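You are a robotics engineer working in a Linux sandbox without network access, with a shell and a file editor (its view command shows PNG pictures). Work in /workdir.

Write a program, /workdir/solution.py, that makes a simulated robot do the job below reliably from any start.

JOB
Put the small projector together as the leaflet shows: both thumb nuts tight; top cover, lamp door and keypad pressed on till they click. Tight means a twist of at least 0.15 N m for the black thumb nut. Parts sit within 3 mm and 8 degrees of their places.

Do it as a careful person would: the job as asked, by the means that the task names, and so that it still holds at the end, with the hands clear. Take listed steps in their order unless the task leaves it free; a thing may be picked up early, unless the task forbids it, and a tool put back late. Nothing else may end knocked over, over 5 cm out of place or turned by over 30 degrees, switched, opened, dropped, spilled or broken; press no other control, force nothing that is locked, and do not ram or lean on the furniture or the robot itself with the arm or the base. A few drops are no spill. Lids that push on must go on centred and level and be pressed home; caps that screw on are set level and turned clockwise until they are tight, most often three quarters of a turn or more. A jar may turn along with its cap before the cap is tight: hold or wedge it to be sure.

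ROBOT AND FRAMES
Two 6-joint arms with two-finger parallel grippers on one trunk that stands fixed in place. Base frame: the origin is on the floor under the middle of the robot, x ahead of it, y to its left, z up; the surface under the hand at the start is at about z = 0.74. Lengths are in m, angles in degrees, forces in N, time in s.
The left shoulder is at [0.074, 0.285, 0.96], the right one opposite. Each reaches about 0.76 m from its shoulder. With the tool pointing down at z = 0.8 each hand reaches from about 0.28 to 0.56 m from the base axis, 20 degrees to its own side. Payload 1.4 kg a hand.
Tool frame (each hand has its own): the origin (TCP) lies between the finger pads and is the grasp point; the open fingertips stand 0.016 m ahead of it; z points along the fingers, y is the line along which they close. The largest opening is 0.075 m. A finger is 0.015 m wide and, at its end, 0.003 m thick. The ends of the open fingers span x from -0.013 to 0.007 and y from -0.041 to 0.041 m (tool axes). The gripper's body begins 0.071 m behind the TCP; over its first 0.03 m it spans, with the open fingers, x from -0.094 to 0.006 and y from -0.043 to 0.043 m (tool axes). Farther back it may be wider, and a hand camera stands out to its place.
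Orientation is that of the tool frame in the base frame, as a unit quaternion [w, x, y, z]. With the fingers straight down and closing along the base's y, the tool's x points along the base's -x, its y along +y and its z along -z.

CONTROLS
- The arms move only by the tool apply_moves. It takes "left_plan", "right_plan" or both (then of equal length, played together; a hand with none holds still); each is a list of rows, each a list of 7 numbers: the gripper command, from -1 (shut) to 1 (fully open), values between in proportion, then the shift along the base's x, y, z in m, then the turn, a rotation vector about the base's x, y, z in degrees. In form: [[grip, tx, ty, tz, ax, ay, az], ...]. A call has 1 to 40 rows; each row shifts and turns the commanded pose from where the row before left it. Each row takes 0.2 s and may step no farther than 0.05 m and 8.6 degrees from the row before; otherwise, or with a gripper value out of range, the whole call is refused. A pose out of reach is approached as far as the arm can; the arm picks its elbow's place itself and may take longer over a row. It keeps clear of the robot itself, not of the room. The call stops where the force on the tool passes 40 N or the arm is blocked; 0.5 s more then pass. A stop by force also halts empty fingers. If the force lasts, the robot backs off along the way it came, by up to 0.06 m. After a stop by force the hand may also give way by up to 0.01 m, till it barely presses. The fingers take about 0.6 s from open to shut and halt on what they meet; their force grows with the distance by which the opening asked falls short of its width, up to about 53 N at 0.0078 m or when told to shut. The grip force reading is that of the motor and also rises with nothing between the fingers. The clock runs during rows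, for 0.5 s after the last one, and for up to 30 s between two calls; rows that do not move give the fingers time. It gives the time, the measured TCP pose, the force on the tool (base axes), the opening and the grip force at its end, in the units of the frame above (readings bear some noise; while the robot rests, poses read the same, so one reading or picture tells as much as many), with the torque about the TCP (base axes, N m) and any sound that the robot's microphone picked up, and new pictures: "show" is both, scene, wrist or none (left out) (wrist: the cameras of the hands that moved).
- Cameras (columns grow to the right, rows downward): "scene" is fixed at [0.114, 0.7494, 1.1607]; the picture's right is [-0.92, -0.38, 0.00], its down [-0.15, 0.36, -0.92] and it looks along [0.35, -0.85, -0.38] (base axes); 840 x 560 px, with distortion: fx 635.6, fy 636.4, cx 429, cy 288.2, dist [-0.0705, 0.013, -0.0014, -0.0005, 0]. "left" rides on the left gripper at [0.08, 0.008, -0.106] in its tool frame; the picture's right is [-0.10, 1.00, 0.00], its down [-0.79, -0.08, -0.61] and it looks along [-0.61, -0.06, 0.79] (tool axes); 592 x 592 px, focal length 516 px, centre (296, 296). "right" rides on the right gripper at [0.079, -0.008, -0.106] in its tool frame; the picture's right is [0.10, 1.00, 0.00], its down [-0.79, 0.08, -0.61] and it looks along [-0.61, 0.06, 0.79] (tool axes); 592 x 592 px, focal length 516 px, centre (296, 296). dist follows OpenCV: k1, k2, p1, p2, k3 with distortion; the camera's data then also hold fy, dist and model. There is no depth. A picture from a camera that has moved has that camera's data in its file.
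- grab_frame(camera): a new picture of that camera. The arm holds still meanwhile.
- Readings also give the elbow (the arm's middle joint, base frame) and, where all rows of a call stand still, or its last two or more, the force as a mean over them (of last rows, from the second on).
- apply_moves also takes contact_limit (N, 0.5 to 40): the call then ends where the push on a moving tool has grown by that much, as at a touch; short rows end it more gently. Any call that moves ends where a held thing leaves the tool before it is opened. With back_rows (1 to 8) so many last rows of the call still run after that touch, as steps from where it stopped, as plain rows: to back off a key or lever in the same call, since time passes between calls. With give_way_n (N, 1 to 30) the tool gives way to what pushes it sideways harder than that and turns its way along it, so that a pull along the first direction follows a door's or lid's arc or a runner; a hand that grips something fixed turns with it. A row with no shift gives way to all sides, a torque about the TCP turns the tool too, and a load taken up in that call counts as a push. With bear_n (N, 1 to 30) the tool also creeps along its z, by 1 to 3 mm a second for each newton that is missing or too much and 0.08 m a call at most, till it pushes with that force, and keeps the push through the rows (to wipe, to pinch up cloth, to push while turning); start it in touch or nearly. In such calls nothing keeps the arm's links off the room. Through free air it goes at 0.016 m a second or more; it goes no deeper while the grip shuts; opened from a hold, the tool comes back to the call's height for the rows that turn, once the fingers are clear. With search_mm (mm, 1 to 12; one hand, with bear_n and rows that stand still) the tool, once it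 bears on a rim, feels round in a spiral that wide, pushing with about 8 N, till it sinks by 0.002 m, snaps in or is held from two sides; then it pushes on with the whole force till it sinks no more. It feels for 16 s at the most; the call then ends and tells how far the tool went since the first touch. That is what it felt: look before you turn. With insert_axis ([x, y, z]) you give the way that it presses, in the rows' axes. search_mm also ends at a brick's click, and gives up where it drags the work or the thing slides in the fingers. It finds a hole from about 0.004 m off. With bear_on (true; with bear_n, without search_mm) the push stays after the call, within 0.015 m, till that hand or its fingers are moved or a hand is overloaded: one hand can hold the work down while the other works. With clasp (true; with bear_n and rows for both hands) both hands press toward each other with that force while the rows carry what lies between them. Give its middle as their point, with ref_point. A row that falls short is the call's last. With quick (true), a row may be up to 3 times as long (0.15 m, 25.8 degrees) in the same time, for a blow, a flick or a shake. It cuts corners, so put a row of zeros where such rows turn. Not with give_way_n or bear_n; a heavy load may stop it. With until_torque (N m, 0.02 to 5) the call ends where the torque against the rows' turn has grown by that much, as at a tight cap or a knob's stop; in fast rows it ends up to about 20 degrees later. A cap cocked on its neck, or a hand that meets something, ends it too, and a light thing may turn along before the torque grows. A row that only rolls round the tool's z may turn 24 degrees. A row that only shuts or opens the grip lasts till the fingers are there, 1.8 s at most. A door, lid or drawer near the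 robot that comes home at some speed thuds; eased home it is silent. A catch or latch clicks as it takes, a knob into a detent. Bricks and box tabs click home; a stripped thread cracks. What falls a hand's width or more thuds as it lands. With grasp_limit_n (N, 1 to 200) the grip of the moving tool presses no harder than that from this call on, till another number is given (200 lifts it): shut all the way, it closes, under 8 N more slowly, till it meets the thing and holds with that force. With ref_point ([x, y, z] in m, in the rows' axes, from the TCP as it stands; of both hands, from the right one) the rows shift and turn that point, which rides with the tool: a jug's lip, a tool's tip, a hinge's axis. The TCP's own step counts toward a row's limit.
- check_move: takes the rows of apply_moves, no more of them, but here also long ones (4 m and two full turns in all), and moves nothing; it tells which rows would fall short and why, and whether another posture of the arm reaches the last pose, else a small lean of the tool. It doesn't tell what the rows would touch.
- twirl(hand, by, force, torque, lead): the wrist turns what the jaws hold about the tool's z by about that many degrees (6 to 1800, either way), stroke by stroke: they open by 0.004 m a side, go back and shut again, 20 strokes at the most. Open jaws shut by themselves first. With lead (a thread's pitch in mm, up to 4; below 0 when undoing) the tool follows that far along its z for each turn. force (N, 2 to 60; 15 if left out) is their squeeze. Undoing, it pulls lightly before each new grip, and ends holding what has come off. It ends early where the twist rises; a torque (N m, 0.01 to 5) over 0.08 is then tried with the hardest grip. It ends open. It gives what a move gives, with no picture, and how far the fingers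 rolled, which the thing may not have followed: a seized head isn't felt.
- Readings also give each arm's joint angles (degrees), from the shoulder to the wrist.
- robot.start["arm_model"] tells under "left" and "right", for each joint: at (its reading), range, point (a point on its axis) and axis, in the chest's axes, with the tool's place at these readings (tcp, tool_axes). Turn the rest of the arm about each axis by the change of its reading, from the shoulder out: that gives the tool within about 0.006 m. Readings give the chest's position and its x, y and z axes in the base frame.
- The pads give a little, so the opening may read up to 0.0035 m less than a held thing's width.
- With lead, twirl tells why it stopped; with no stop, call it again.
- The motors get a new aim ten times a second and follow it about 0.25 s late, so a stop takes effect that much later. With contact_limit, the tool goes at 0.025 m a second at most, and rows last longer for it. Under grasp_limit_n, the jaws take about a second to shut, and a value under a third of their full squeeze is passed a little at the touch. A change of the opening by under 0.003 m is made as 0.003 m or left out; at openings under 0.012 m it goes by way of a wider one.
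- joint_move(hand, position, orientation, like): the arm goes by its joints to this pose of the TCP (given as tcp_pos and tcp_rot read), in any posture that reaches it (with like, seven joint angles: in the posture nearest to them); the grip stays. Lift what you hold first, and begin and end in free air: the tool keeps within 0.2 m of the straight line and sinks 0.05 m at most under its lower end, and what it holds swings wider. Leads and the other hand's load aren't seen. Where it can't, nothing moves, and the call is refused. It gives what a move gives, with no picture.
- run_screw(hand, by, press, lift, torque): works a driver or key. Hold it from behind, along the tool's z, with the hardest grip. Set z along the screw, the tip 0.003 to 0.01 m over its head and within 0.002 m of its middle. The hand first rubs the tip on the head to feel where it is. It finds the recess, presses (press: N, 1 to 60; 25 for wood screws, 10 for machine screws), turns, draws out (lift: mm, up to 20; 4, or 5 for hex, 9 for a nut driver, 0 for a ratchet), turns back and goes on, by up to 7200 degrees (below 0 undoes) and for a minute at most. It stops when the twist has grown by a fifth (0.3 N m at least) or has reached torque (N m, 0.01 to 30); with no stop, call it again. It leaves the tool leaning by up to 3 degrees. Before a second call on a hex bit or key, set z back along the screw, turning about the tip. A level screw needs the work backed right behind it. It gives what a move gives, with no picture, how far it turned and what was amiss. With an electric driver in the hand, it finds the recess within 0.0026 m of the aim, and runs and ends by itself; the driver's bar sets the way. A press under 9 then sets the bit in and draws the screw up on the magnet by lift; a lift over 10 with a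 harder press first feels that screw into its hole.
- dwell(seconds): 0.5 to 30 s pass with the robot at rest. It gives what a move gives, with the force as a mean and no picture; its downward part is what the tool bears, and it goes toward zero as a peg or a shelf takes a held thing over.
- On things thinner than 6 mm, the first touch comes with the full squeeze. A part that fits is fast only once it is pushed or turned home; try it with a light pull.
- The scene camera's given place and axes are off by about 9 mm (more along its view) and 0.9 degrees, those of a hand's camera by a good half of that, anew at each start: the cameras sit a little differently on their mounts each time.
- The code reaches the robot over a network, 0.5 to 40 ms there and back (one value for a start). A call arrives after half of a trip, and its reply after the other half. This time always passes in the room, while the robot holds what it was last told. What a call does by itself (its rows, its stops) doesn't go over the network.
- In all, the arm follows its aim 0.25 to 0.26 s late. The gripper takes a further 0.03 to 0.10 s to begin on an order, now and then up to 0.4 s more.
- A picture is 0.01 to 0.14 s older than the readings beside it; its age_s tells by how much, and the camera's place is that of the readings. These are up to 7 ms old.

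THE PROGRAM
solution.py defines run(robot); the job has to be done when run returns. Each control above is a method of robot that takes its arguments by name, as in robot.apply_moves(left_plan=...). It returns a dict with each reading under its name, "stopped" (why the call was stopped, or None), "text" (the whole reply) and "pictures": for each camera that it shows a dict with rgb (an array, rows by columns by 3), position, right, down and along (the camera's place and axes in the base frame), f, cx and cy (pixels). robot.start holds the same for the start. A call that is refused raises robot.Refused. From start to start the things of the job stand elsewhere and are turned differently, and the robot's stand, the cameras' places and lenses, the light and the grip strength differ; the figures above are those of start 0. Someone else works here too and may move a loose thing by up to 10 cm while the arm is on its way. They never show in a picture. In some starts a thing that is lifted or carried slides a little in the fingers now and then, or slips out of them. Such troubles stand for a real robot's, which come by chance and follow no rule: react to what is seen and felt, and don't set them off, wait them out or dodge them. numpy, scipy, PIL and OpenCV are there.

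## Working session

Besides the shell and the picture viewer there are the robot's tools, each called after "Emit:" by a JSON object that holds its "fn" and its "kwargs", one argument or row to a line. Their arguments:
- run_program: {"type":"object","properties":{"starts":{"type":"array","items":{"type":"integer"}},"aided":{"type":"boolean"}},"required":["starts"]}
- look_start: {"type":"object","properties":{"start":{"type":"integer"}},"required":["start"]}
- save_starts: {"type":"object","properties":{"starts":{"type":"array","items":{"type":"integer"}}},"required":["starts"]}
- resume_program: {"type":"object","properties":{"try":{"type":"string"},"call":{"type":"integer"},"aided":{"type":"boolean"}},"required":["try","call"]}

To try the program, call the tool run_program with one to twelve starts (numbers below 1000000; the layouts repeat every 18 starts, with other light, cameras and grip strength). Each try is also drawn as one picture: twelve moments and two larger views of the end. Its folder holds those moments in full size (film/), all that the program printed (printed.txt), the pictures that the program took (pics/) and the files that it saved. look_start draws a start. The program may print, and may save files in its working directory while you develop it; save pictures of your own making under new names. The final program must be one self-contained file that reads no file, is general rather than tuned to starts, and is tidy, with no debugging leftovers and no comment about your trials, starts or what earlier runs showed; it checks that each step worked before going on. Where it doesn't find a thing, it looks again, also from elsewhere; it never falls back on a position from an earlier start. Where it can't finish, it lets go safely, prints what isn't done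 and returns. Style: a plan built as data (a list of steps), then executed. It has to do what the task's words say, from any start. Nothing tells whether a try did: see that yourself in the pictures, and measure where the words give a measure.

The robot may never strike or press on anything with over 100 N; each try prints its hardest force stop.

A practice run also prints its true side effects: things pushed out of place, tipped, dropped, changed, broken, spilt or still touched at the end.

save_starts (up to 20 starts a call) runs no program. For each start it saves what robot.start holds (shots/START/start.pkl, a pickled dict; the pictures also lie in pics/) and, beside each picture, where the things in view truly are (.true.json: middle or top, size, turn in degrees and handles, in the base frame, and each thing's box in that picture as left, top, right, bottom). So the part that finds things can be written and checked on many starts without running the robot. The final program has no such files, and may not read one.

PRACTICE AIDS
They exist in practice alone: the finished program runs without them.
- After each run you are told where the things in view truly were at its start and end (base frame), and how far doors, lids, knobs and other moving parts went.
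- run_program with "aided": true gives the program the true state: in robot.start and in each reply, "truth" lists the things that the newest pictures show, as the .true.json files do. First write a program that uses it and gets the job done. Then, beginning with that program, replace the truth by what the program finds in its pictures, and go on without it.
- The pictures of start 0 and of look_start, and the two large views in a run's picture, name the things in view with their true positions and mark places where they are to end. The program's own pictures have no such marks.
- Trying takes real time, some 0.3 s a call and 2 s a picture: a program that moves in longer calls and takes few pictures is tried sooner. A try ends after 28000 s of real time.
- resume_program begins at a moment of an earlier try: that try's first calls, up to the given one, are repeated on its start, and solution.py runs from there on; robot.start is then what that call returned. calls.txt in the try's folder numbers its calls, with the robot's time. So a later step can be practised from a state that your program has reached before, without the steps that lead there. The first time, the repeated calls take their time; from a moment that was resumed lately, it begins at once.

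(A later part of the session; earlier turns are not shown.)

```bash
cd /workdir && cat src/d_fit.py src/e_map.py
```

```text
# ------------------------------------------------- fitting models to pictures

TABLE_COLOUR = np.array([92.0, 125.0, 166.0])
SIDE_LIGHT = np.array([0.58, 0.6, 0.64])
TO_OPPONENT = np.array([[1 / 3, 1 / 3, 1 / 3], [1.0, -1.0, 0.0], [0.0, -1.0, 1.0]]).T


def lit(colours, up):
    """Colours of faces whose normals point upward by so much."""
    return colours * (SIDE_LIGHT + (1 - SIDE_LIGHT) * np.clip(up, -0.5, 1)[:, None])


class View:
    """A hand camera's picture, with the camera's pose and the fingers that hide part of it."""

    def __init__(self, picture, camera, fingers=(), gain=None):
        self.f, self.centre = picture["f"], np.array([picture["cx"], picture["cy"]]) - 0.5
        self.camera, self.fingers = camera, list(fingers)
        self.raw = cv2.GaussianBlur(np.asarray(picture["rgb"], np.float32), (0, 0), 0.7)
        self.size = self.raw.shape[1::-1]
        self.gain = self.balance(np.ones(3) if gain is None else gain)
        self.rgb = (self.raw * self.gain).astype(np.float32)
        self.opponent = (self.rgb @ TO_OPPONENT).astype(np.float32)

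    def balance(self, otherwise):
        """Gains that give the bench its usual colour."""
        pixels = self.raw[::4, ::4].reshape(-1, 3) + 1
        r, g, b = pixels.T
        bench = (g > 45) & (r < 0.87 * g) & (r > 0.45 * g) & (b > 1.1 * g) & (b < 1.6 * g)
        if bench.sum() < 400:
            return otherwise
        shades = pixels[bench]
        brighter = shades[:, 1] >= np.percentile(shades[:, 1], 25)
        return TABLE_COLOUR / np.median(shades[brighter], 0)

    def pixels(self, points):
        """Pixels of points given in the camera's frame."""
        return points[:, :2] / np.maximum(points[:, 2:], 1e-3) * self.f + self.centre

    def project(self, points):
        return self.pixels(carry(inv(self.camera), np.atleast_2d(points)))

    def on_level(self, pixels, z):
        ways = np.c_[(np.atleast_2d(pixels) - self.centre) / self.f, np.ones(len(np.atleast_2d(pixels)))]
        ways = ways @ self.camera[:3, :3].T
        reach = (z - self.camera[2, 3]) / np.minimum(ways[:, 2], -0.05)
        return self.camera[:3, 3] + ways * reach[:, None]

    def inside(self, pixels, margin=0.0):
        return np.all((pixels >= margin) & (pixels <= np.array(self.size) - 1 - margin), 1)

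    def sample(self, image, pixels):
        grid = pixels.astype(np.float32)
        return cv2.remap(image, grid[..., 0], grid[..., 1], cv2.INTER_LINEAR, borderMode=cv2.BORDER_REPLICATE)

    def draw(self, pixels, scene):
        """Depth, scene index, face and colour that the scene shows at these pixels."""
        rays = (pixels - self.centre) / self.f
        depth, thing, face = np.full(len(rays), 9.0), np.full(len(rays), -1), np.full(len(rays), -1)
        colour = np.tile(TABLE_COLOUR * 0.88, (len(rays), 1))
        back = inv(self.camera)
        for index, (shape, T) in enumerate(scene):
            faces = shape.cast(back @ T, rays, depth)
            hit = faces >= 0
            thing[hit], face[hit] = index, faces[hit]
            colour[hit] = lit(shape.colours[faces[hit]], shape.normals[faces[hit]] @ T[2, :3])
        return depth, thing, face, colour


class Outline:
    """The points on a thing's edges that a view should show, and what the picture has near them."""

    def __init__(self, view, shape, T, others=(), most=900):
        self.view = view
        local = inv(view.camera) @ T
        e = shape.edge_points
        sight = e[:, :3] - inv(local)[:3, 3]
        front1, front2 = np.sum(sight * e[:, 6:9], 1) < 0, np.sum(sight * e[:, 9:12], 1) < 0
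        rim = front1 != front2
        seen = carry(local, e[:, :3])
        keep = (rim | (front1 & front2 & (e[:, 12] == 0))) & (seen[:, 2] > 0.03) & view.inside(view.pixels(seen), 4)
        keep = np.flatnonzero(keep)
        if len(keep) > 3 * most:
            keep = keep[np.linspace(0, len(keep) - 1, 3 * most).astype(int)]
        e, sight, rim, seen = e[keep], sight[keep], rim[keep], seen[keep]
        across = np.cross(sight, e[:, 3:6])
        across /= np.linalg.norm(across, axis=1)[:, None] + 1e-12
        n1, n2, bevel = e[:, 6:9], e[:, 9:12], e[:, 13:14] * (1 - e[:, 12:13])
        across *= np.where(np.sum(across * (n1 + n2), 1) < 0, -1, 1)[:, None]
        normal = (across @ local[:3, :3].T)[:, :2]
        normal /= np.linalg.norm(normal, axis=1)[:, None] + 1e-12
        spots = view.pixels(seen)
        n = len(spots)
        scene = [(shape, T), *others, *view.fingers]
        probes = np.vstack([spots + normal * step for step in (-0.6, 0.6, -2.0, 2.0)])
        depth, thing, face, colour = (a.reshape(4, n, *a.shape[1:]) for a in view.draw(probes, scene))
        own = (thing == 0) & (shape.owner[face * (thing == 0)] == e[:, 15])
        good = (own[0] | own[1]) & (depth[:2].min(0) > seen[:, 2] - 0.002)
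        good &= ~((thing[2:] > 0) & (depth[2:] < seen[:, 2])).any(0)
        self.inner, self.outer = colour[2] @ TO_OPPONENT, colour[3] @ TO_OPPONENT
        contrast = np.linalg.norm(self.outer - self.inner, axis=1)
        good &= (contrast > 14) & (np.abs(colour[0] - colour[2]).max(1) + np.abs(colour[1] - colour[3]).max(1) < 25)
        nearer = np.where((np.sum(across * n1, 1) < np.sum(across * n2, 1))[:, None], n1, n2)
        points = e[:, :3] - bevel * np.where(rim[:, None], nearer, (n1 + n2) / 2)
        good = np.flatnonzero(good)
        if len(good) > most:
            good = good[np.linspace(0, len(good) - 1, most).astype(int)]
        self.points, self.normal, self.solid = points[good], normal[good], e[good, 15].astype(int)
        self.inner, self.outer = self.inner[good], self.outer[good]
        self.trust = e[good, 14] * np.clip(contrast[good] / 50, 0.3, 1) * np.where(rim[good] | (bevel[good, 0] == 0), 1, 0.4)
        self.spots = view.pixels(carry(local, self.points))

    def __len__(self):
        return len(self.points)

    def search(self, reach):
        """Rates each place within reach pixels across each edge, and keeps the best few."""
        steps = np.arange(-reach - 3, reach + 3.01, 0.5)
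        along = self.normal[:, ::-1] * (-1, 1)
        line = self.spots[:, None] + self.normal[:, None] * steps[:, None]
        shades = sum(self.view.sample(self.view.opponent, line + along[:, None] * k) for k in (-1.2, 0, 1.2)) / 3
        wanted = self.outer - self.inner
        contrast = np.linalg.norm(wanted, axis=1)[:, None]
        level = np.einsum("nsc,nc->ns", shades, wanted / contrast)
        slope = level[:, 4:] - level[:, :-4]
        before, after = shades[:, 1:-11], shades[:, 11:-1]
        step = after - before
        rise = level[:, 11:-1] - level[:, 1:-11]
        likeness = np.clip(rise / (np.linalg.norm(step, axis=2) + 2), 0, 1) ** 2
        weights = np.array([0.5, 1.0, 1.0])
        off = sum(np.sum(((found - due[:, None]) * weights) ** 2, 2) for found, due in ((before, self.inner), (after, self.outer)))
        middle = slope[:, 4:-4]
        quality = np.clip(middle / (0.3 * contrast + 3), 0, 1) * likeness / (1 + off / 60 ** 2)
        left, right = slope[:, 3:-5], slope[:, 5:-3]
        quality *= (middle >= left) & (middle > right)
        best = np.argsort(-quality, 1)[:, :4]
        pick = lambda a: np.take_along_axis(a, best, 1)
        bend = np.minimum(pick(left + right - 2 * middle), -1e-6)
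        self.found = steps[6:-6][best] + np.clip(0.25 * pick(left - right) / bend, -0.25, 0.25)
        self.quality = pick(quality)

    def misses(self, local, spread):
        """For a pose in the camera: pixels to the matching edges, their weights, the points, the slopes."""
        seen = carry(local, self.points)
        moved = np.sum((self.view.pixels(seen) - self.spots) * self.normal, 1)
        miss = self.found - moved[:, None]
        weight = self.quality / (1 + (miss / spread) ** 2) ** 2
        best = weight.argmax(1)
        rows = np.arange(len(best))
        slopes = np.c_[self.normal, -np.sum(self.normal * seen[:, :2], 1) / seen[:, 2]] * (self.view.f / seen[:, 2:])
        return miss[rows, best], weight[rows, best] * self.trust, seen, slopes

    def best_shift(self, reach):
        """The shift in the picture that puts the most points on edges."""
        grid = np.mgrid[-reach:reach + 1, -reach:reach + 1].reshape(2, -1).T
        grid = grid[np.hypot(*grid.T) <= reach]
        steps = np.arange(-reach, reach + 1)
        table = (self.quality[:, :, None] / (1 + ((self.found[:, :, None] - steps) / 2.0) ** 2)).max(1)
        index = np.rint(self.normal @ grid.T).astype(int) + reach
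        votes = self.trust @ np.take_along_axis(table, index, 1)
        return grid[np.argmax(votes * (1 - 0.1 * np.sum(grid ** 2, 1) / reach ** 2))]


class Fit:
    """A fitted pose, with the share of edge points that matched and the information of the picture."""

    def __init__(self, T, share=0.0, count=0, information=None):
        self.T, self.share, self.count = T, share, count
        self.information = np.zeros((6, 6)) if information is None else information


def twist(T, reference):
    """Shift (mm) and turn (degrees) that take the reference pose to T."""
    return np.r_[(T[:3, 3] - reference[:3, 3]) * 1000, turn_of(T[:3, :3] @ reference[:3, :3].T)]


def twisted(T, by):
    return pose(T[:3, 3] + by[:3] / 1000, turn(by[3:]) @ T[:3, :3])


def belief(shift, turning, axes=np.eye(3)):
    """Information matrix of spreads in mm and degrees along and about the given axes."""
    spreads = np.r_[np.ones(3) * shift, np.ones(3) * turning]
    frame = np.kron(np.eye(2), axes)
    return frame @ np.diag(spreads ** -2.0) @ frame.T


def fit_pose(view, shape, T, prior, others=(), reach=14, expected=None):
    """Moves a thing's model from pose T onto its edges in the picture."""
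    expected = T if expected is None else expected
    back, R = inv(view.camera), view.camera[:3, :3]
    result = Fit(T)
    for span, spreads in ((reach, (5, 4, 3, 3, 2)), (7, (3, 2, 2, 1.5)), (4, (1.5, 1, 1, 1))):
        if span > reach:
            continue
        outline = Outline(view, shape, T, others)
        if len(outline) < 12:
            return Fit(T)
        outline.search(span)
        if span > 7:
            shift = outline.best_shift(span)
            depth = carry(back @ T, outline.points)[:, 2].mean()
            T = shifted(T, R @ np.r_[shift * depth / view.f, 0])
        noise = 0.5 * np.sqrt(max(1.0, outline.trust.sum() / 25))
        for spread in spreads:
            miss, weight, seen, slopes = outline.misses(back @ T, spread)
            slopes = slopes @ R.T
            arms = carry(view.camera, seen) - T[:3, 3]
            J = np.c_[slopes / 1000, np.radians(np.cross(arms, slopes))]
            information = (J.T * weight) @ J / noise ** 2
            pull = (J.T * weight) @ miss / noise ** 2 - prior @ twist(T, expected)
            T = twisted(T, np.linalg.solve(information + prior, pull))
        miss, weight = outline.misses(back @ T, 2.5)[:2]
        matched = np.clip(weight / outline.trust / 0.35, 0, 1) * (np.abs(miss) < 1.8)
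        result = Fit(T, float(matched @ outline.trust / outline.trust.sum()), len(outline), information)
    return result



# ------------------------------- where things are, and how the arms are misread

BENCH = 0.74
RESTING = np.array([1, 1, 0.0, 0, 0, 1])


def lever(T, point):
    """Turns a twist about a pose's origin into the same twist about another point."""
    x, y, z = np.radians(point - T[:3, 3]) * 1000
    M = np.eye(6)
    M[:3, 3:] = [[0, z, -y], [-z, 0, x], [y, -x, 0]]
    return M


def axes_of(T):
    return np.kron(np.eye(2), T[:3, :3])


class Thing:
    """One thing of the job. It stands on the bench, or rides with a hand or another thing."""

    def __init__(self, name, kind, slot):
        self.name, self.kind, self.slot, self.shape = name, KINDS[kind], slot, KINDS[kind].shape
        self.sort, self.parent, self.local, self.fitted = kind, None, None, False

    @property
    def T(self):
        return self.local if self.parent is None else self.parent.T @ self.local

    @property
    def known(self):
        return self.local is not None

    @property
    def middle(self):
        return carry(self.T, self.kind.middle)

    def slopes(self, size):
        """How the pose follows the map's numbers."""
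        H = np.zeros((6, size))
        if self.parent is not None:
            H = lever(self.parent.T, self.T[:3, 3]) @ self.parent.slopes(size)
        H[:, self.slot] = np.eye(6) if self.parent is None else axes_of(self.parent.T)
        return H

    def correct(self, by):
        self.local = twisted(self.local, by)


class Calibration:
    """Takes an arm's readings to the true poses of its camera and its fingers.

    The numbers are: six joint offsets, the wrist's sag, the shoulder's shift and tilt, the twist of
    the camera's mount, and a further twist that holds only near the present pose."""

    SPREADS = np.r_[2, 2, 2, 3.5, 2, 2, 1.0, 6, 6, 6, 0.4, 0.4, 5, 5, 5, 0.4, 0.4, 0.4, 0.9, 0.9, 0.9, 0.15, 0.15, 0.15]

    def __init__(self, side, mount, slot):
        self.side, self.mount, self.slot = side, mount, slot
        self.numbers = np.zeros(len(self.SPREADS))
        self.fingers = inv(mount)
        self.read = self.viewed = self.cached = None

    def camera(self, read, numbers=None):
        x = self.numbers if numbers is None else numbers
        q = joints_of(self.side, read)
        true = q + x[:6]
        true[3] += x[6] * np.hypot(read[0, 2], read[1, 2])
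        root = pose(shoulder(self.side))
        base = twisted(root, np.r_[x[7:12], 0]) @ inv(root)
        mount = self.mount @ twisted(np.eye(4), x[12:18] + x[18:])
        return base @ tool_of(self.side, true) @ inv(tool_of(self.side, q)) @ read @ mount

    def reading_for(self, T):
        """The pose that the arm reads when its fingers truly are at T."""
        read = T
        for _ in range(3):
            read = read @ inv(self.camera(read) @ self.fingers) @ T
            read = pose(read[:3, 3], turn(turn_of(read)))
        return read

    def set_reading(self, read):
        self.read, self.cached = read, None
        self.T = self.camera(read) @ self.fingers

    def slopes(self, size):
        if self.cached is None:
            steps = np.eye(len(self.numbers)) * 0.01
            moved = [self.camera(self.read, self.numbers + step) @ self.fingers for step in steps]
            self.cached = np.array([twist(T, self.T) for T in moved]).T / 0.01
        H = np.zeros((6, size))
        H[:, self.slot] = self.cached
        return H

    def correct(self, by):
        self.numbers = self.numbers + by
        self.T = self.camera(self.read) @ self.fingers


class Map:
    """A Kalman filter over the poses of all things and the calibrations of both arms."""

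    def __init__(self, mounts):
        count = len(Calibration.SPREADS)
        self.eyes = {hand: Calibration(SIDES[hand], mount, slice(k * count, (k + 1) * count))
                     for k, (hand, mount) in enumerate(mounts.items())}
        names = [(name, name) for name in KINDS if name not in ("spacer", "nut")]
        names += [(f"{kind} {k}", kind) for kind in ("spacer", "nut") for k in (1, 2)]
        self.things = {name: Thing(name, kind, slice(2 * count + 6 * k, 2 * count + 6 * k + 6))
                       for k, (name, kind) in enumerate(names)}
        self.P = np.diag(np.r_[Calibration.SPREADS, Calibration.SPREADS, np.ones(6 * len(names))] ** 2)

    def __getitem__(self, name):
        return self.things[name]

    def known(self, *without):
        return [t for t in self.things.values() if t.known and t not in without]

    def put(self, thing, T, spreads, parent=None):
        """Sets a thing's pose anew, with spreads along and about the bench's axes."""
        thing.parent, thing.local = parent, T if parent is None else inv(parent.T) @ T
        self.P[thing.slot], self.P[:, thing.slot] = 0, 0
        self.loosen(thing, np.maximum(spreads, 0.1))

    def loosen(self, thing, spreads):
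        axes = np.eye(6) if thing.parent is None else axes_of(thing.parent.T).T
        self.P[thing.slot, thing.slot] += axes @ np.diag(np.asarray(spreads, float) ** 2) @ axes.T

    def attend(self, view):
        """Makes a view the present one of its camera; what held only near the last one fades."""
        eye = view.eye
        eye.set_reading(view.read)
        if eye.viewed is not None:
            distance, angle = gap_between(eye.viewed, view.read)
            kept = 0.9 * np.exp(-distance / 0.1 - angle / 40)
            part = np.arange(eye.slot.stop - 6, eye.slot.stop)
            self.P[part] *= kept
            self.P[:, part] *= kept
            self.P[part, part] += (1 - kept ** 2) * Calibration.SPREADS[-6:] ** 2
            eye.correct(np.r_[np.zeros(len(eye.numbers) - 6), (kept - 1) * eye.numbers[-6:]])
        eye.viewed = view.read
        self.aim(view)

    def aim(self, view):
        view.camera = view.eye.T @ inv(view.eye.fingers)
        view.fingers = [(view.mask, view.eye.T)]

    def others(self, view, thing):
        """What may hide the thing or show behind it in the view."""
        shown = []
        for other in self.known(thing):
            x, y, z = carry(inv(view.camera), other.middle)
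            if max(abs(x), abs(y)) < 0.6 * z + 0.6 * length(other.kind.size):
                shown.append((other.shape, other.T))
        return shown

    def doubt(self, view, thing):
        """Slopes and covariance of a thing's pose as the view's camera would see it."""
        size = len(self.P)
        H = thing.slopes(size) - lever(view.eye.T, thing.T[:3, 3]) @ view.eye.slopes(size)
        return H, H @ self.P @ H.T + np.eye(6) * 0.03 ** 2

    def match(self, view, thing, start=None, slack=None):
        """Fits a thing to the picture, as far from where it is expected as the doubt allows."""
        S = self.doubt(view, thing)[1]
        if slack is not None:
            S = S + np.diag(np.asarray(slack, float) ** 2)
        if start is None:
            distance = max(0.1, length(thing.middle - view.camera[:3, 3]))
            spread = np.sqrt(np.diag(S)[:3].max()) / 1000 + np.radians(np.sqrt(np.diag(S)[3:].max())) * length(thing.kind.size) / 3
            reach = int(np.clip(3 * spread / distance * view.f, 7, 70))
        else:
            reach = 12
        others = self.others(view, thing)
        fit = fit_pose(view, thing.shape, thing.T if start is None else start, np.linalg.inv(S), others, reach, thing.T)
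        if reach > 20:
            fit = fit_pose(view, thing.shape, fit.T, np.linalg.inv(S), others, 10, thing.T)
        change = twist(fit.T, thing.T)
        fit.surprise, fit.doubt = float(change @ np.linalg.solve(S, change)), S
        return fit

    def learn(self, view, thing, fit):
        """Takes a fit into the map."""
        H, S = self.doubt(view, thing)
        pull = (fit.information + np.linalg.inv(fit.doubt)) @ twist(fit.T, thing.T)
        gain = self.P @ H.T @ np.linalg.inv(np.eye(6) + fit.information @ S)
        change = gain @ pull
        self.P -= gain @ fit.information @ H @ self.P
        self.P = (self.P + self.P.T) / 2
        for item in [*self.eyes.values(), *self.known()]:
            item.correct(change[item.slot])
        self.aim(view)

    def observe(self, view, thing, least=0.6):
        """Looks for a thing where it should be and learns from it; tells whether it is there."""
        fit = self.match(view, thing)
        good = fit.share >= least and fit.count >= 25 and fit.surprise < 40
        if good:
            self.learn(view, thing, fit)
        return good
```

```bash
cd /workdir && cat src/f_arm.py src/g_plan.py dev/aid.py dev/e7.py dev/vis.py mk.sh; ls runs/010_start0 runs/010_start0/film
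```

```text
# ---------------------------------------------------------------- the arms

FULL_OPENING = 0.075
LONGEST = 0.513
SLACK = np.array([0.7, 0.7, 0.7, 0.7, 0.8, 0.9])


class Trouble(Exception):
    """A step did not go as it should."""


def tool_turn(yaw, tilt=0.0):
    """The tool pointing down, its camera behind it, and tilted ahead in the direction of yaw."""
    return rz(yaw) @ ry(-tilt) @ DOWN


def camera_pose(picture):
    axes = np.array([picture[name] for name in ("right", "down", "along")]).T
    return pose(picture["position"], Rotation.from_matrix(axes).as_matrix())


def tool_pose(reply, hand):
    w, x, y, z = reply[hand + "_tcp_rot"]
    return pose(reply[hand + "_tcp_pos"], Rotation.from_quat([x, y, z, w]).as_matrix())


class Arm:
    """Moves one hand to true poses, and takes its pictures."""

    def __init__(self, robot, hand, world):
        self.robot, self.hand, self.side, self.world = robot, hand, SIDES[hand], world
        self.eye, self.gain, self.held = world.eyes[hand], None, None
        self.take_in(robot.start)
        self.aim, self.bias, self.grip = self.read, np.zeros(6), FULL_OPENING

    def take_in(self, reply):
        self.reply, self.read = reply, tool_pose(reply, self.hand)
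        self.opening = reply[self.hand + "_opening"]
        self.eye.set_reading(self.read)

    @property
    def T(self):
        return self.eye.T

    def play(self, path, hold=0, pace=1.0, **options):
        """Runs through poses as the arm reads them; tells why it stopped early, if it did."""
        rows, A = [], self.aim
        grip = float(np.clip(2 * self.grip / FULL_OPENING - 1, -1, 1))
        for B in path:
            shift, turning = B[:3, 3] - A[:3, 3], turn_of(B[:3, :3] @ A[:3, :3].T)
            n = int(np.ceil(max(1, length(shift) / 0.049 / pace, length(turning) / 8.5 / pace)))
            rows += [[grip, *(shift / n).tolist(), *(turning / n).tolist()]] * n
            A = B
        rows += [[grip, 0, 0, 0, 0, 0, 0]] * hold
        self.aim = A
        for first in range(0, len(rows), 40):
            self.take_in(self.robot.apply_moves(**{self.hand + "_plan": rows[first:first + 40]}, **options))
            why = self.reply["stopped"] or next((text for key, text in self.reply.items() if "out of reach" in key), None)
            if why:
                self.resync()
                return why
        return None

    def resync(self):
        self.aim, self.bias = self.read, np.zeros(6)

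    def aim_for(self, T):
        return twisted(self.eye.reading_for(T), self.bias)

    def go(self, T, **options):
        """Straight to a true pose."""
        return self.play([self.aim_for(T)], **options)

    def set_grip(self, opening, **options):
        self.grip = opening
        return self.play([], hold=1, **options)

    def travel(self, T, level):
        """To a true pose by way of a safe height of the tool's centre."""
        self.bias = np.zeros(6)
        goal = self.aim_for(T)
        level += max(0.0, goal[2, 3] - T[2, 3])
        ends = [raised(E, max(0.0, level - E[2, 3])) for E in (self.aim, goal)]
        first, last = (posture_of(self.side, E) for E in ends)
        n = int(np.ceil(max(1, np.abs(first - last)[[0, 3, 4, 5]].max() / 6.5, gap_between(*ends)[0] / 0.04)))
        path = []
        for t in np.linspace(0, 1, n + 1):
            posture = first + (last - first) * t
            posture[2] += max(0.0, level - pose_of(self.side, posture)[2, 3])
            posture[1] = min(posture[1], np.sqrt(LONGEST ** 2 - posture[2] ** 2))
            path.append(pose_of(self.side, posture))
        if ends[1][2, 3] > goal[2, 3] + 0.015:
            path.append(raised(goal, 0.01))
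        return self.play(path + [goal])

    def miss(self, T):
        return twist(self.eye.reading_for(T), self.read)

    def settle(self, T, tolerance, tries=6):
        """Comes down to a pose, every joint from the same side each time, and trims the aim until it is met."""
        for _ in range(tries):
            goal = self.aim_for(T)
            q = joints_of(self.side, goal)
            up = joints_of(self.side, raised(goal, 0.002)) - q
            away = up + np.where(up < -0.02, -1, 1) * SLACK
            run_in = [tool_of(self.side, q + away * share) @ inv(tool_of(self.side, q)) @ goal for share in (1, 1, 0.6, 0.25)]
            why = self.play(run_in + [goal])
            if why:
                raise Trouble(why)
            miss = self.miss(T)
            print('      settle', miss)
            if length(miss[:2]) < tolerance and abs(miss[2]) < 1.5 + tolerance and length(miss[3:]) < 0.2 + 0.6 * tolerance:
                return
            self.bias += miss * (1.0 if length(miss[:3]) > 1.5 else 0.7)

    def look(self):
        picture = self.robot.grab_frame(camera=self.hand)["pictures"][self.hand]
        view = View(picture, np.eye(4), gain=self.gain)
        self.gain = view.gain
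        view.eye, view.read = self.eye, camera_pose(picture) @ inv(self.eye.mount)
        view.mask = gripper_shape(self.opening, 0.8)
        self.world.attend(view)
        return view

    def find_fingers(self, view):
        """Learns from a picture of the open hand where the fingers are before the camera."""
        shape, due = gripper_shape(self.opening), view.camera @ inv(self.eye.mount)
        view.fingers, fits = [], []
        for nearer in (-0.008, 0, 0.008):
            fit = fit_pose(view, shape, shifted(due, view.camera[:3, 2] * nearer), belief(6, 0.4), (), 45, due)
            fits.append(fit_pose(view, shape, fit.T, belief(6, 0.4), (), 10, due))
        best = max(fits, key=lambda fit: fit.share)
        return best.share, inv(view.camera) @ best.T


# -------------------------------------------------------- choosing grips

# x, y and the height of the fingertips on the part, direction of closing, width (mm), and a cost
GRIPS = {
    "wheel": [(0, 0, 30, 0, 44, 0), (0, 0, 30, 90, 8, 0.5)],
    "optics": [(0, -6, 20, 0, 56, 0), (0, 4, 20, 0, 56, 0.5)],
    "fan": [(0, 0, 34, 0, 50, 0), (0, 0, 34, 90, 15, 0.5)],
    "lamp": [(0, 0, 36.5, 0, 8, 0), (0, 0, 21, 90, 46, 0), (0, 0, 21, 0, 46, 0.3)],
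    "ballast": [(0, 0, 22, 0, 56, 0.3), (0, 0, 20, 90, 12, 0.3)],
    "blower": [(x, 0, 6.5, 90, 46, abs(x) / 20) for x in (-9, 0, 9)] + [(0, y, 6.5, 0, 46, abs(y) / 20) for y in (-9, 0, 9)],
    "mains": [(0, 0, 9, 90, 26, 0), (0, 0, 12, 0, 27.4, 1)],
    "filter": [(0, 0, 27, 0, 50, 0), (0, 0, 28, 90, 10, 0.5)],
    "speaker": [(0, 0, 17, 0, 36, 0), (0, 0, 17, 90, 12, 0.5)],
    "spacer": [(0, 0, 14, 0, 12, 0)],
    "video": [(0, 0, 6, 90, 23.4, 0), (0, 0, 6, 0, 24, 0.5)],
    "nut": [(0, 0, 9, 0, 22.8, 0)],
    "keypad": [(0, 0, 6.5, 90, 30, 0), (0, 0, 6.5, 0, 48, 0.3)],
    "door": [(0, 0, 9.5, 90, 6.8, 0), (0, 0, 9.5, 0, 30, 0.5)],
    "cover": [(30, 61.4, 32, 90, 27.2, 0), (-46, -66.6, 32, 90, 16.7, 0.5), (-88.5, -34, 32, 0, 33, 1), (78.6, 35, 32, 0, 52.8, 1)],
    "case": [(x, s * 73.5, 9, 90, 3, abs(x) / 80) for x in (-75, -40, -10, 20, 75) for s in BOTH if (x, s) != (20, -1)]
            + [(s * 103.5, y, 9, 0, 3, 1) for y in (-50, 6) for s in BOTH],
}
TILTS = (-12, 0, 10, 18, 25, 32, 38, 44, 50, 56)
MARGINS = (1, 2, 3, 4, 6, 9)


def hand_points():
    """Points on the fingers (y as of a shut hand) and on the rail and the camera, with room to spare."""
    sections = np.array(FINGER_SECTIONS)[::-1]
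    finger = []
    for z in [*np.arange(16, -30, -3.0), *np.arange(-32, -65, -6.0)]:
        x0, x1, y0, y1 = (np.interp(z, sections[:, 0], column) for column in sections[:, 1:].T)
        step = 3.0 if z > -30 else 6.0
        finger += [(x, y1, z) for x in np.linspace(x0, x1, int((x1 - x0) / step) + 2)]
        finger += [(x, y, z) for x in (x0, x1) for y in np.linspace(y0, y1, int((y1 - y0) / step) + 2)[:-1]]
    rail = [(x, y, z) for x in range(-102, 23, 8) for y in range(-72, 73, 8) for z in (-56, -90) if z == -56 or x > 10]
    ball = np.mgrid[-3:4, -3:4, -3:4].reshape(3, -1).T
    ball = ball[np.abs(ball).max(1) == 3]
    camera = ball / np.linalg.norm(ball, axis=1)[:, None] * 21 + (82, 0, -109)
    return np.array(finger) / 1000, np.vstack([rail, camera]) / 1000


FINGER_POINTS, BODY_POINTS = hand_points()


def gripper_points(opening):
    finger = FINGER_POINTS + (0, opening / 2, 0)
    return np.vstack([finger, finger * (1, -1, 1), BODY_POINTS])


class Relief:
    """The heights of a scene in cells of 1 mm, widened by each of the margins."""

    def __init__(self, scene, ground=BENCH):
        self.ground, tops = ground, []
        for shape, T in scene:
            tops += np.split(carry(T, shape.corners), shape.starts[1:])
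        everything = np.vstack(tops)[:, :2]
        self.corner = everything.min(0) - 0.012
        self.size = np.ceil((everything.max(0) + 0.012 - self.corner) * 1000).astype(int)
        heights = np.full(self.size[::-1], ground, np.float32)
        for top in sorted(tops, key=lambda top: top[:, 2].max()):
            outline = cv2.convexHull(np.rint((top[:, :2] - self.corner) * 16000).astype(np.int32))
            cv2.fillConvexPoly(heights, outline, float(top[:, 2].max()), shift=4)
        self.layers = []
        for margin in range(1, MARGINS[-1] + 1):
            if margin in MARGINS:
                self.layers.append(heights)
            heights = cv2.dilate(heights, cv2.getStructuringElement(cv2.MORPH_CROSS if margin % 2 else cv2.MORPH_RECT, (3, 3)))
        self.top = float(heights.max())

    def clearance(self, points):
        """About how many mm the points keep from the scene, also while they rise straight up."""
        points = points[points[:, 2] < self.top + 0.003]
        x, y = np.clip(np.rint((points[:, :2] - self.corner) * 1000).astype(int), 0, self.size - 1).T
        passed = 0
        for margin, layer in zip(MARGINS, self.layers):
            if np.any(points[:, 2] < layer[y, x] + margin * 0.00025):
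                break
            passed = margin
        return passed


class Grip:
    """The tool's pose in a part's frame, and the width between the fingers."""

    def __init__(self, spot, yaw, tilt, width, cost):
        R = tool_turn(yaw, tilt)
        tip = np.asarray(spot, float) + (0, 0, 6 * abs(np.sin(np.radians(tilt))))
        tip[:2] += rz(yaw)[:2, 0] * 5 * np.sin(np.radians(tilt - 20))
        self.G = pose((tip - R @ (1, 0, 16)) / 1000, R)
        self.tilt, self.width, self.cost = tilt, width / 1000, cost

    def opening(self, room):
        return min(FULL_OPENING, self.width + 2 * room)


def grips_of(kind):
    own = Relief([(KINDS[kind].shape, np.eye(4))], ground=0.0)
    turns = range(0, 360, 15) if KINDS[kind].symmetry == ROUND else (90, -90)
    grips = [Grip((x, y, z), angle + by, tilt, width, cost)
             for x, y, z, angle, width, cost in GRIPS[kind] for by in turns for tilt in TILTS]
    return [grip for grip in grips if own.clearance(carry(grip.G, gripper_points(grip.opening(0.0025))))]


def strain(arm, T):
    """A cost for how awkward a true tool pose is for the arm; infinite where it is out of reach."""
    x = arm.eye.numbers
    read = shifted(T @ inv(arm.eye.fingers) @ inv(twisted(np.eye(4), x[12:18])) @ inv(arm.eye.mount), -x[7:10] / 1000)
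    posture = posture_of(arm.side, read)
    spare = LONGEST - np.hypot(posture[1], posture[2])
    if spare < 0:
        return np.inf
    q = joints_of(arm.side, read) - x[:6]
    room = min(np.min(q - JOINT_LOW), np.min(JOINT_HIGH - q))
    camera = carry(T, (0.086, 0, -0.114))
    if room < 3 or q[2] < 19 or camera[0] < 0.225 or posture[1] < 0.16:
        return np.inf
    return (2 * max(0, 1 - spare / 0.04) ** 2 + max(0, 1 - room / 15) + (max(0, abs(posture[4]) - 20) / 25) ** 2
            + max(0, 0.26 - posture[1]) / 0.05)
import pickle,time
np.set_printoptions(precision=2,suppress=True,linewidth=170)
TN={'case':'projector bottom case','cover':'projector top cover','holder':'slotted module holder','wheel':'colour wheel cassette','optics':'optical unit','fan':'exhaust fan','lamp':'lamp cartridge','ballast':'ballast card','blower':'lamp blower','mains':'mains board','filter':'pleated filter','speaker':'small loudspeaker','spacer':'board spacer','video':'video board','nut':'black thumb nut','keypad':'keypad','door':'lamp door'}
def true_poses(truth):
    out={}
    for k,n in TN.items():
        c=[t for t in truth if t['name']==n]
        for i,t in enumerate(c):
            T=flat(*t['centre'][:2],t['foot_top_z'][0],t['yaw'])
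            if k=='optics': T=T@flat(0,0.0185,0)
            out[k+(f' {i+1}' if k in('nut','spacer') else '')]=T
    if 'holder' not in out and 'wheel' in out and abs(out['wheel'][2,3]-.748)<.001: out['holder']=raised(out['wheel'],-0.008)
    return out
def begin(robot):
    st=robot.start
    world=Map({h:inv(tool_pose(st,h))@camera_pose(st['pictures'][h]) for h in SIDES})
    arms={h:Arm(robot,h,world) for h in SIDES}
    for n,T in true_poses(st['truth']).items(): world.put(world[n],T,np.array([1,1,.2,.1,.1,.7]))
    return world,arms
def extra(o): return {k:v for k,v in o.items() if not any(k.startswith(p) for p in('left_','right_','chest','truth','pictures','text','time_s')) and 'allow a turn' not in k and v}
SEAT={k:flat(v[0][0]/1000,v[0][1]/1000,FLOOR/1000,90 if k in('wheel','fan','filter','speaker') else 0) for k,v in BAYS.items()}
ENTRY={k:v[4]/1000 for k,v in BAYS.items()}
for k,(x,y) in enumerate(STUDS):
    SEAT[f'spacer {k+1}']=flat(x/1000,y/1000,0.008); SEAT[f'nut {k+1}']=flat(x/1000,y/1000,0.0336); ENTRY[f'spacer {k+1}']=0.035; ENTRY[f'nut {k+1}']=0.0095
SEAT['video']=flat(0.0205,0.036,0.032); ENTRY['video']=0.011
def run(robot):
    world,arms=begin(robot); case=world['case']; LOG=[]
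    def see(a,names,tag=''):
        v=a.look(); out=[]
        for n in names:
            t=world[n]
            if not t.known: continue
            f=world.match(v,t); ok=f.count>=25 and f.share>0.55 and f.surprise<40
            if f.count>=25: out.append(f'{n} {f.share:.2f}/{f.count} s{f.surprise:.0f} {twist(f.T,t.T)}'+('' if ok else ' REJ'))
            if ok: world.learn(v,t,f)
        print('    see',tag,' | '.join(out)); LOG.append(dict(tag=tag,hand=a.hand,rgb=np.clip(v.raw,0,255).astype(np.uint8),cam=v.camera,tool=a.T,opening=a.opening,things={t.name:t.T for t in world.known()}))
        return v
    def truth(n):
        tr=true_poses(robot.grab_frame(camera='scene')['truth'])
        if 'case' in tr: print('    TRUE',[(k,twist(inv(tr['case'])@T,SEAT[n])) for k,T in tr.items() if k.split()[0]==n.split()[0]],'case',tr['case'][:2,3]*1000,round(yaw_of(tr['case'])))
    park=lambda a: a.travel(pose([0.3,0.5*a.side,0.96],tool_turn(20*a.side)),0.9)
    park(arms['left'])
    for h in ('right',):
        a=arms[h]; v=a.look(); s,a.eye.fingers=a.find_fingers(v); world.aim(v); c=case.T[:3,3]
        for yaw,tilt,z,dy in((25,10,.95,0),(-40,0,.9,0),(90,0,.9,0),(25,30,.88,0),(-20,10,.93,-.35),(-90,0,.9,-.35)):
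            R=tool_turn(yaw,tilt); cam=R@[0.08,0,-0.106]; ray=R@ry(-25)@[0,0,1.]
            P=pose(c+[0,dy,0]-ray*(z+cam[2]-c[2])/-ray[2]-cam,R)
            if np.isfinite(strain(a,P)): a.travel(P,0.88); see(a,['case','holder','cover','lamp','mains','blower','fan'],'cal')
    for n in ['wheel','optics','fan','lamp','ballast','blower','mains','filter','speaker']:
        t=world[n]; rel=Relief([(o.shape,o.T) for o in world.known(t)]); opts=[]
        for g in grips_of(t.sort):
            c0=strain(a,t.T@g.G)
            if not np.isfinite(c0): continue
            c0+=6/max(.01,rel.clearance(carry(t.T@g.G,gripper_points(g.opening(0.004)))))**2+g.cost+((g.tilt-5)/25)**2
            for k in range(t.kind.symmetry):
                S=SEAT[n]@flat(0,0,0,360*k/t.kind.symmetry); P=case.T@S@g.G; c1=strain(a,P)
                if np.isfinite(c1): opts.append((c0+c1+3/max(.01,rel.clearance(carry(P,gripper_points(g.opening(0.002)))))**2,g,S))
        if not opts or min(o[0] for o in opts)>20: print(n,'no option'); continue
        cost,g,S=min(opts,key=lambda o:o[0]); print(n,'cost %.1f'%cost,'tilt',g.tilt,'w',g.width,'t',robot.grab_frame and a.reply['time_s'])
        top=t.kind.size[2]-carry(g.G,[0,0,.016])[2]
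        a.grip=0.075; a.travel(raised(t.T@g.G,top+0.025),0.87); world.loosen(t,[2,2,0,0,0,2]); see(a,['holder',n],'pre')
        a.grip=g.opening(0.006); a.settle(raised(t.T@g.G,top+0.004),1.5,3); a.go(t.T@g.G); print('    at grip',a.miss(t.T@g.G))
        a.set_grip(0,grasp_limit_n=20); print('    closed',a.opening,a.reply['right_grasp_force'],extra(a.reply))
        L=inv(a.T)@t.T; L0=inv(g.G); d=L@inv(L0); L=pose([d[0,3],0,d[2,3]],ry(turn_of(d)[1]))@L0
        world.put(t,a.T@L,np.array([1.5,1.5,1.5,1.5,1.5,1.5]),a.eye)
        a.go(raised(a.T,0.075)); see(a,[n],'lifted')
        goal=lambda h: raised(case.T@S,h)@inv(t.local)
        a.travel(goal(0.058),carry(t.T,[0,0,0])[2]*0+0.83+a.T[2,3]-t.T[2,3]); world.loosen(t,[.3]*6); see(a,['case',n],'high')
        e=ENTRY[n]
        a.settle(goal(e+0.005),0.8,3); see(a,['case',n],'low')
        a.settle(goal(e+0.004),0.35,6); see(a,['case',n],'low2'); print('    before',twist(goal(e+0.004),a.T))
        why=a.go(goal(-0.003),pace=0.07); m=twist(goal(0),a.T); print('    down',why,m,a.reply['right_contact_force'],extra(a.reply))
        if m[2]<-2.5:
            why=a.play([],hold=2,bear_n=8,search_mm=4,insert_axis=[0,0,-1]); m=twist(goal(0),a.T); print('    search',why,m,a.reply['right_contact_force'],extra(a.reply)); a.resync()
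        world.loosen(case,[1,1,0,0,0,.5]); world.loosen(t,[.5]*6); see(a,['case',n],'in'); print('    seat',twist(inv(case.T)@t.T,S))
        T=t.T; a.set_grip(g.opening(0.0025)); world.put(t,T,np.array([1,1,1.5,1.5,1.5,1]),case)
        a.go(raised(a.T,top+0.012)); a.set_grip(0.075); see(a,['case',n],'after'); print('    seat',twist(t.local,S)); truth(n)
        a.go(raised(a.T,0.03))
    pickle.dump(LOG,open('log.pkl','wb'))
import pickle,sys,time
np.set_printoptions(precision=2,suppress=True,linewidth=170)
def camT(pic): return pose(pic['position'],Rotation.from_matrix(np.array([pic['right'],pic['down'],pic['along']]).T).as_matrix())
def overlay(view,items,others=(),crop=True,zoom=2,pad=25,flip=True,box_=None,size=None,gamma=0.8):
    im=(255*np.clip(view.rgb/255,0,1)**gamma).astype(np.uint8)[:,:,::-1]
    os_=[Outline(view,s,T,[o for o in list(others)+list(items) if o[1] is not T],most=3000) for s,T in items]
    pts=np.vstack([o.spots for o in os_]+[np.zeros((0,2))])
    lo=np.zeros(2,int);hi=np.array(view.size)
    if crop and len(pts): lo=np.maximum(pts.min(0)-pad,0).astype(int);hi=np.minimum(pts.max(0)+pad,view.size).astype(int)
    if box_ is not None: lo,hi=np.array(box_[:2]),np.array(box_[2:])
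    if size: zoom=size/max(hi-lo)
    im=cv2.resize(im[lo[1]:hi[1],lo[0]:hi[0]],None,fx=zoom,fy=zoom,interpolation=cv2.INTER_CUBIC)
    for o in os_:
        if not len(o): continue
        o.search(4); m=np.abs(o.found)+9*(o.quality<0.15); m=m.min(1)
        for p,mm in zip(o.spots,m):
            cv2.circle(im,tuple(int(v) for v in ((p-lo+0.5)*zoom-0.5)*16),14,(0,255,0) if mm<0.8 else (0,255,255) if mm<1.8 else (0,0,255),-1,cv2.LINE_AA,4)
    return im[::-1,::-1].copy() if flip else im
def sheet(path,ims,cols,labels=None):
    H=max(i.shape[0] for i in ims);W=max(i.shape[1] for i in ims)
    ims=[cv2.copyMakeBorder(i,0,H-i.shape[0],0,W-i.shape[1],0) for i in ims]
    for i,l in zip(ims,labels or []): cv2.putText(i,str(l),(4,16),0,0.5,(255,0,255),2)
    while len(ims)%cols: ims.append(np.zeros_like(ims[0]))
    cv2.imwrite(path,np.vstack([np.hstack(ims[i:i+cols]) for i in range(0,len(ims),cols)]))
def refine(build,params,free,obs,rounds=3,reach=6,sd=2.0,others=lambda i:(),each=False):
    """obs: list of [view,T,prior,expected]; fits params (dict) and poses together"""
    p0=dict(params)
    for r in range(rounds):
        n=len(free)
        H=np.zeros((n+6*len(obs),)*2);data=[]
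        for i,(view,T,prior,exp) in enumerate(obs):
            if i==0 or each:
                bb=(lambda p:build(p,i)) if each else build
                shape=bb(params); dv=[(bb({**params,k:params[k]+0.01}).corners-shape.corners)/0.01 for k in free]
            o=Outline(view,shape,T,others(i),most=2500); o.search(reach if r<rounds-1 else 3)
            D=np.zeros((len(o),3,n))
            for si in np.unique(o.solid):
                m=o.solid==si; a=shape.starts[si]; c=shape.solids[si].corners
                X=np.c_[c-c.mean(0),np.ones(len(c))]; W=np.c_[o.points[m]-c.mean(0),np.ones(m.sum())]@np.linalg.pinv(X)
                for j in range(n): D[m,:,j]=W@dv[j][a:a+len(c)]
            data.append((o,o.points.copy(),D))
        dp=np.zeros(n)
        for spread in ((3,2,2,1.5,1) if r<rounds-1 else (1.5,1,1)):
            H[:]=0;g=np.zeros(len(H))
            for i,((view,T,prior,exp),(o,P,D)) in enumerate(zip(obs,data)):
                o.points=P+D@dp; R=view.camera[:3,:3]
                miss,w,seen,sl=o.misses(inv(view.camera)@T,spread); sl=sl@R.T
                J=np.c_[np.einsum('nc,ncj->nj',sl@T[:3,:3],D),sl/1000,np.radians(np.cross(carry(view.camera,seen)-T[:3,3],sl))]
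                ix=np.r_[0:n,n+6*i:n+6*i+6]; H[np.ix_(ix,ix)]+=(J.T*w)@J; g[ix]+=(J.T*w)@miss
                jx=ix[n:]; H[np.ix_(jx,jx)]+=prior; g[jx]-=prior@twist(T,exp)
            H[range(n),range(n)]+=1/sd**2; g[:n]-=(np.array([params[k]-p0[k] for k in free])+dp)/sd**2
            x=np.linalg.solve(H,g); dp+=x[:n]
            for i,ob in enumerate(obs): ob[1]=twisted(ob[1],x[n+6*i:n+6*i+6])
        params={**params,**{k:params[k]+dp[j] for j,k in enumerate(free)}}
    s=np.sqrt(np.diag(np.linalg.inv(H)))[:n]
    print('  '.join(f'{k}={params[k]:.2f}'+(f'({s[j]:.1f})' if s[j]>0.1 else '') for j,k in enumerate(free)))
    return params
#!/bin/sh
cd /workdir; cat src/*.py "$@" > solution.py; python -c "import ast;ast.parse(open('solution.py').read())"
runs/010_start0:
calls.txt
film
film.png
pics
printed.txt
solution.py

runs/010_start0/film:
00_0s.png
01_18s.png
02_36s.png
03_54s.png
04_69s.png
05_87s.png
06_98s.png
07_119s.png
08_138s.png
09_166s.png
10_187s.png
11_219s.png
```

View /workdir/runs/010_start0/film.png

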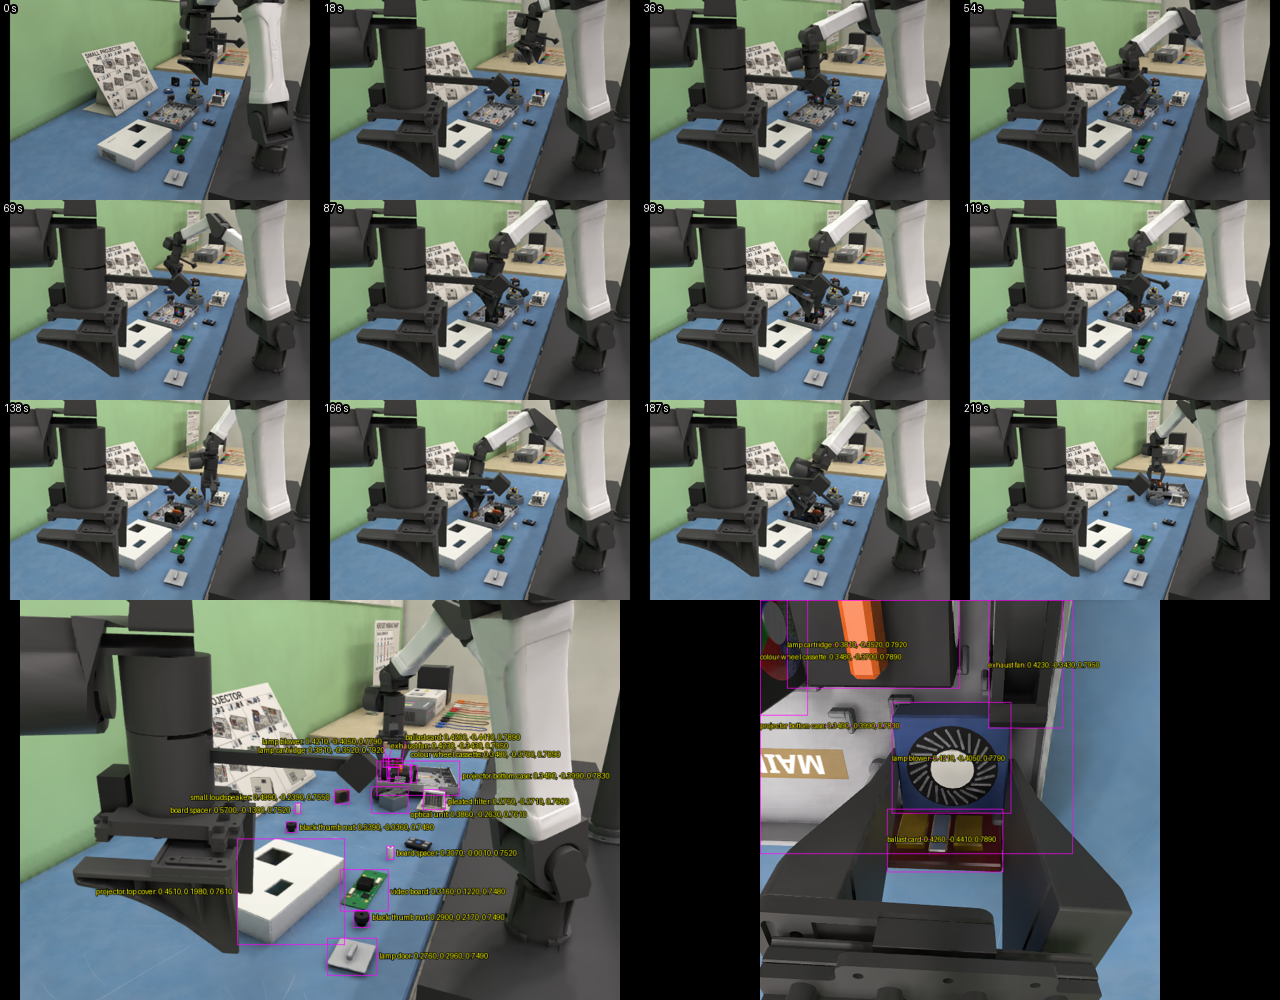

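```bash
cd /workdir && ls runs/010_start0/pics | tail -20; tail -25 runs/010_start0/calls.txt | cut -c1-200; cat mont.py
```

```text
148_scene.json
148_scene.png
151_right.json
151_right.png
158_right.json
158_right.png
160_right.json
160_right.png
163_right.json
163_right.png
166_right.json
166_right.png
170_right.json
170_right.png
174_right.json
174_right.png
175_scene.json
175_scene.png
178_right.json
178_right.png
128 173.4 s apply_moves
129 174.9 s apply_moves
130 175.6 s apply_moves
131 177.3 s apply_moves
132 178.3 s apply_moves
133 178.4 s grab_frame
134 182.1 s apply_moves
135 182.1 s grab_frame
136 183.8 s apply_moves
137 185.3 s apply_moves
138 185.3 s grab_frame
139 186.9 s apply_moves
140 186.9 s grab_frame
141 188.4 s apply_moves
142 205.5 s apply_moves
143 205.5 s grab_frame
144 206.9 s apply_moves
145 207.6 s apply_moves
146 213.2 s apply_moves
147 213.2 s grab_frame
148 213.4 s grab_frame
149 214.1 s apply_moves
150 217.8 s apply_moves
151 217.9 s grab_frame
152 218.9 s apply_moves
import sys,cv2,numpy as np
out=sys.argv[1]; cols=int(sys.argv[2]); sc=float(sys.argv[3]); fs=sys.argv[4:]
ims=[]
for f in fs:
    rot=f.endswith('@'); f=f.rstrip('@')
    im=cv2.imread(f)
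    if rot: im=im[::-1,::-1].copy()
    if sc!=1: im=cv2.resize(im,None,fx=sc,fy=sc,interpolation=cv2.INTER_CUBIC if sc>1 else cv2.INTER_AREA)
    cv2.putText(im,f.split('/')[-1][:-4],(4,16),0,0.55,(0,255,255),2); ims.append(im)
H=max(i.shape[0] for i in ims);W=max(i.shape[1] for i in ims)
ims=[cv2.copyMakeBorder(i,0,H-i.shape[0],0,W-i.shape[1],0) for i in ims]
while len(ims)%cols: ims.append(np.zeros_like(ims[0]))
cv2.imwrite(out,np.vstack([np.hstack(ims[i:i+cols]) for i in range(0,len(ims),cols)]))
```

```bash
cd /workdir && ls runs/010_start0/pics | tr '\n' ' '; P=runs/010_start0/pics; python mont.py v/m.png 3 0.8 $P/160_right.png@ $P/163_right.png@ $P/166_right.png@ $P/170_right.png@ $P/174_right.png@ $P/178_right.png@
```

```text
000_left.json 000_left.png 000_right.json 000_right.png 000_scene.json 000_scene.png 002_right.json 002_right.png 005_right.json 005_right.png 008_right.json 008_right.png 011_right.json 011_right.png 013_right.json 013_right.png 016_right.json 016_right.png 022_right.json 022_right.png 025_right.json 025_right.png 029_right.json 029_right.png 038_right.json 038_right.png 041_right.json 041_right.png 045_right.json 045_right.png 046_scene.json 046_scene.png 050_right.json 050_right.png 057_right.json 057_right.png 060_right.json 060_right.png 065_right.json 065_right.png 074_right.json 074_right.png 076_right.json 076_right.png 081_right.json 081_right.png 082_scene.json 082_scene.png 085_right.json 085_right.png 094_right.json 094_right.png 096_right.json 096_right.png 101_right.json 101_right.png 107_right.json 107_right.png 109_right.json 109_right.png 113_right.json 113_right.png 114_scene.json 114_scene.png 117_right.json 117_right.png 125_right.json 125_right.png 128_right.json 128_right.png 132_right.json 132_right.png 140_right.json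 140_right.png 142_right.json 142_right.png 147_right.json 147_right.png 148_scene.json 148_scene.png 151_right.json 151_right.png 158_right.json 158_right.png 160_right.json 160_right.png 163_right.json 163_right.png 166_right.json 166_right.png 170_right.json 170_right.png 174_right.json 174_right.png 175_scene.json 175_scene.png 178_right.json 178_right.png 
```

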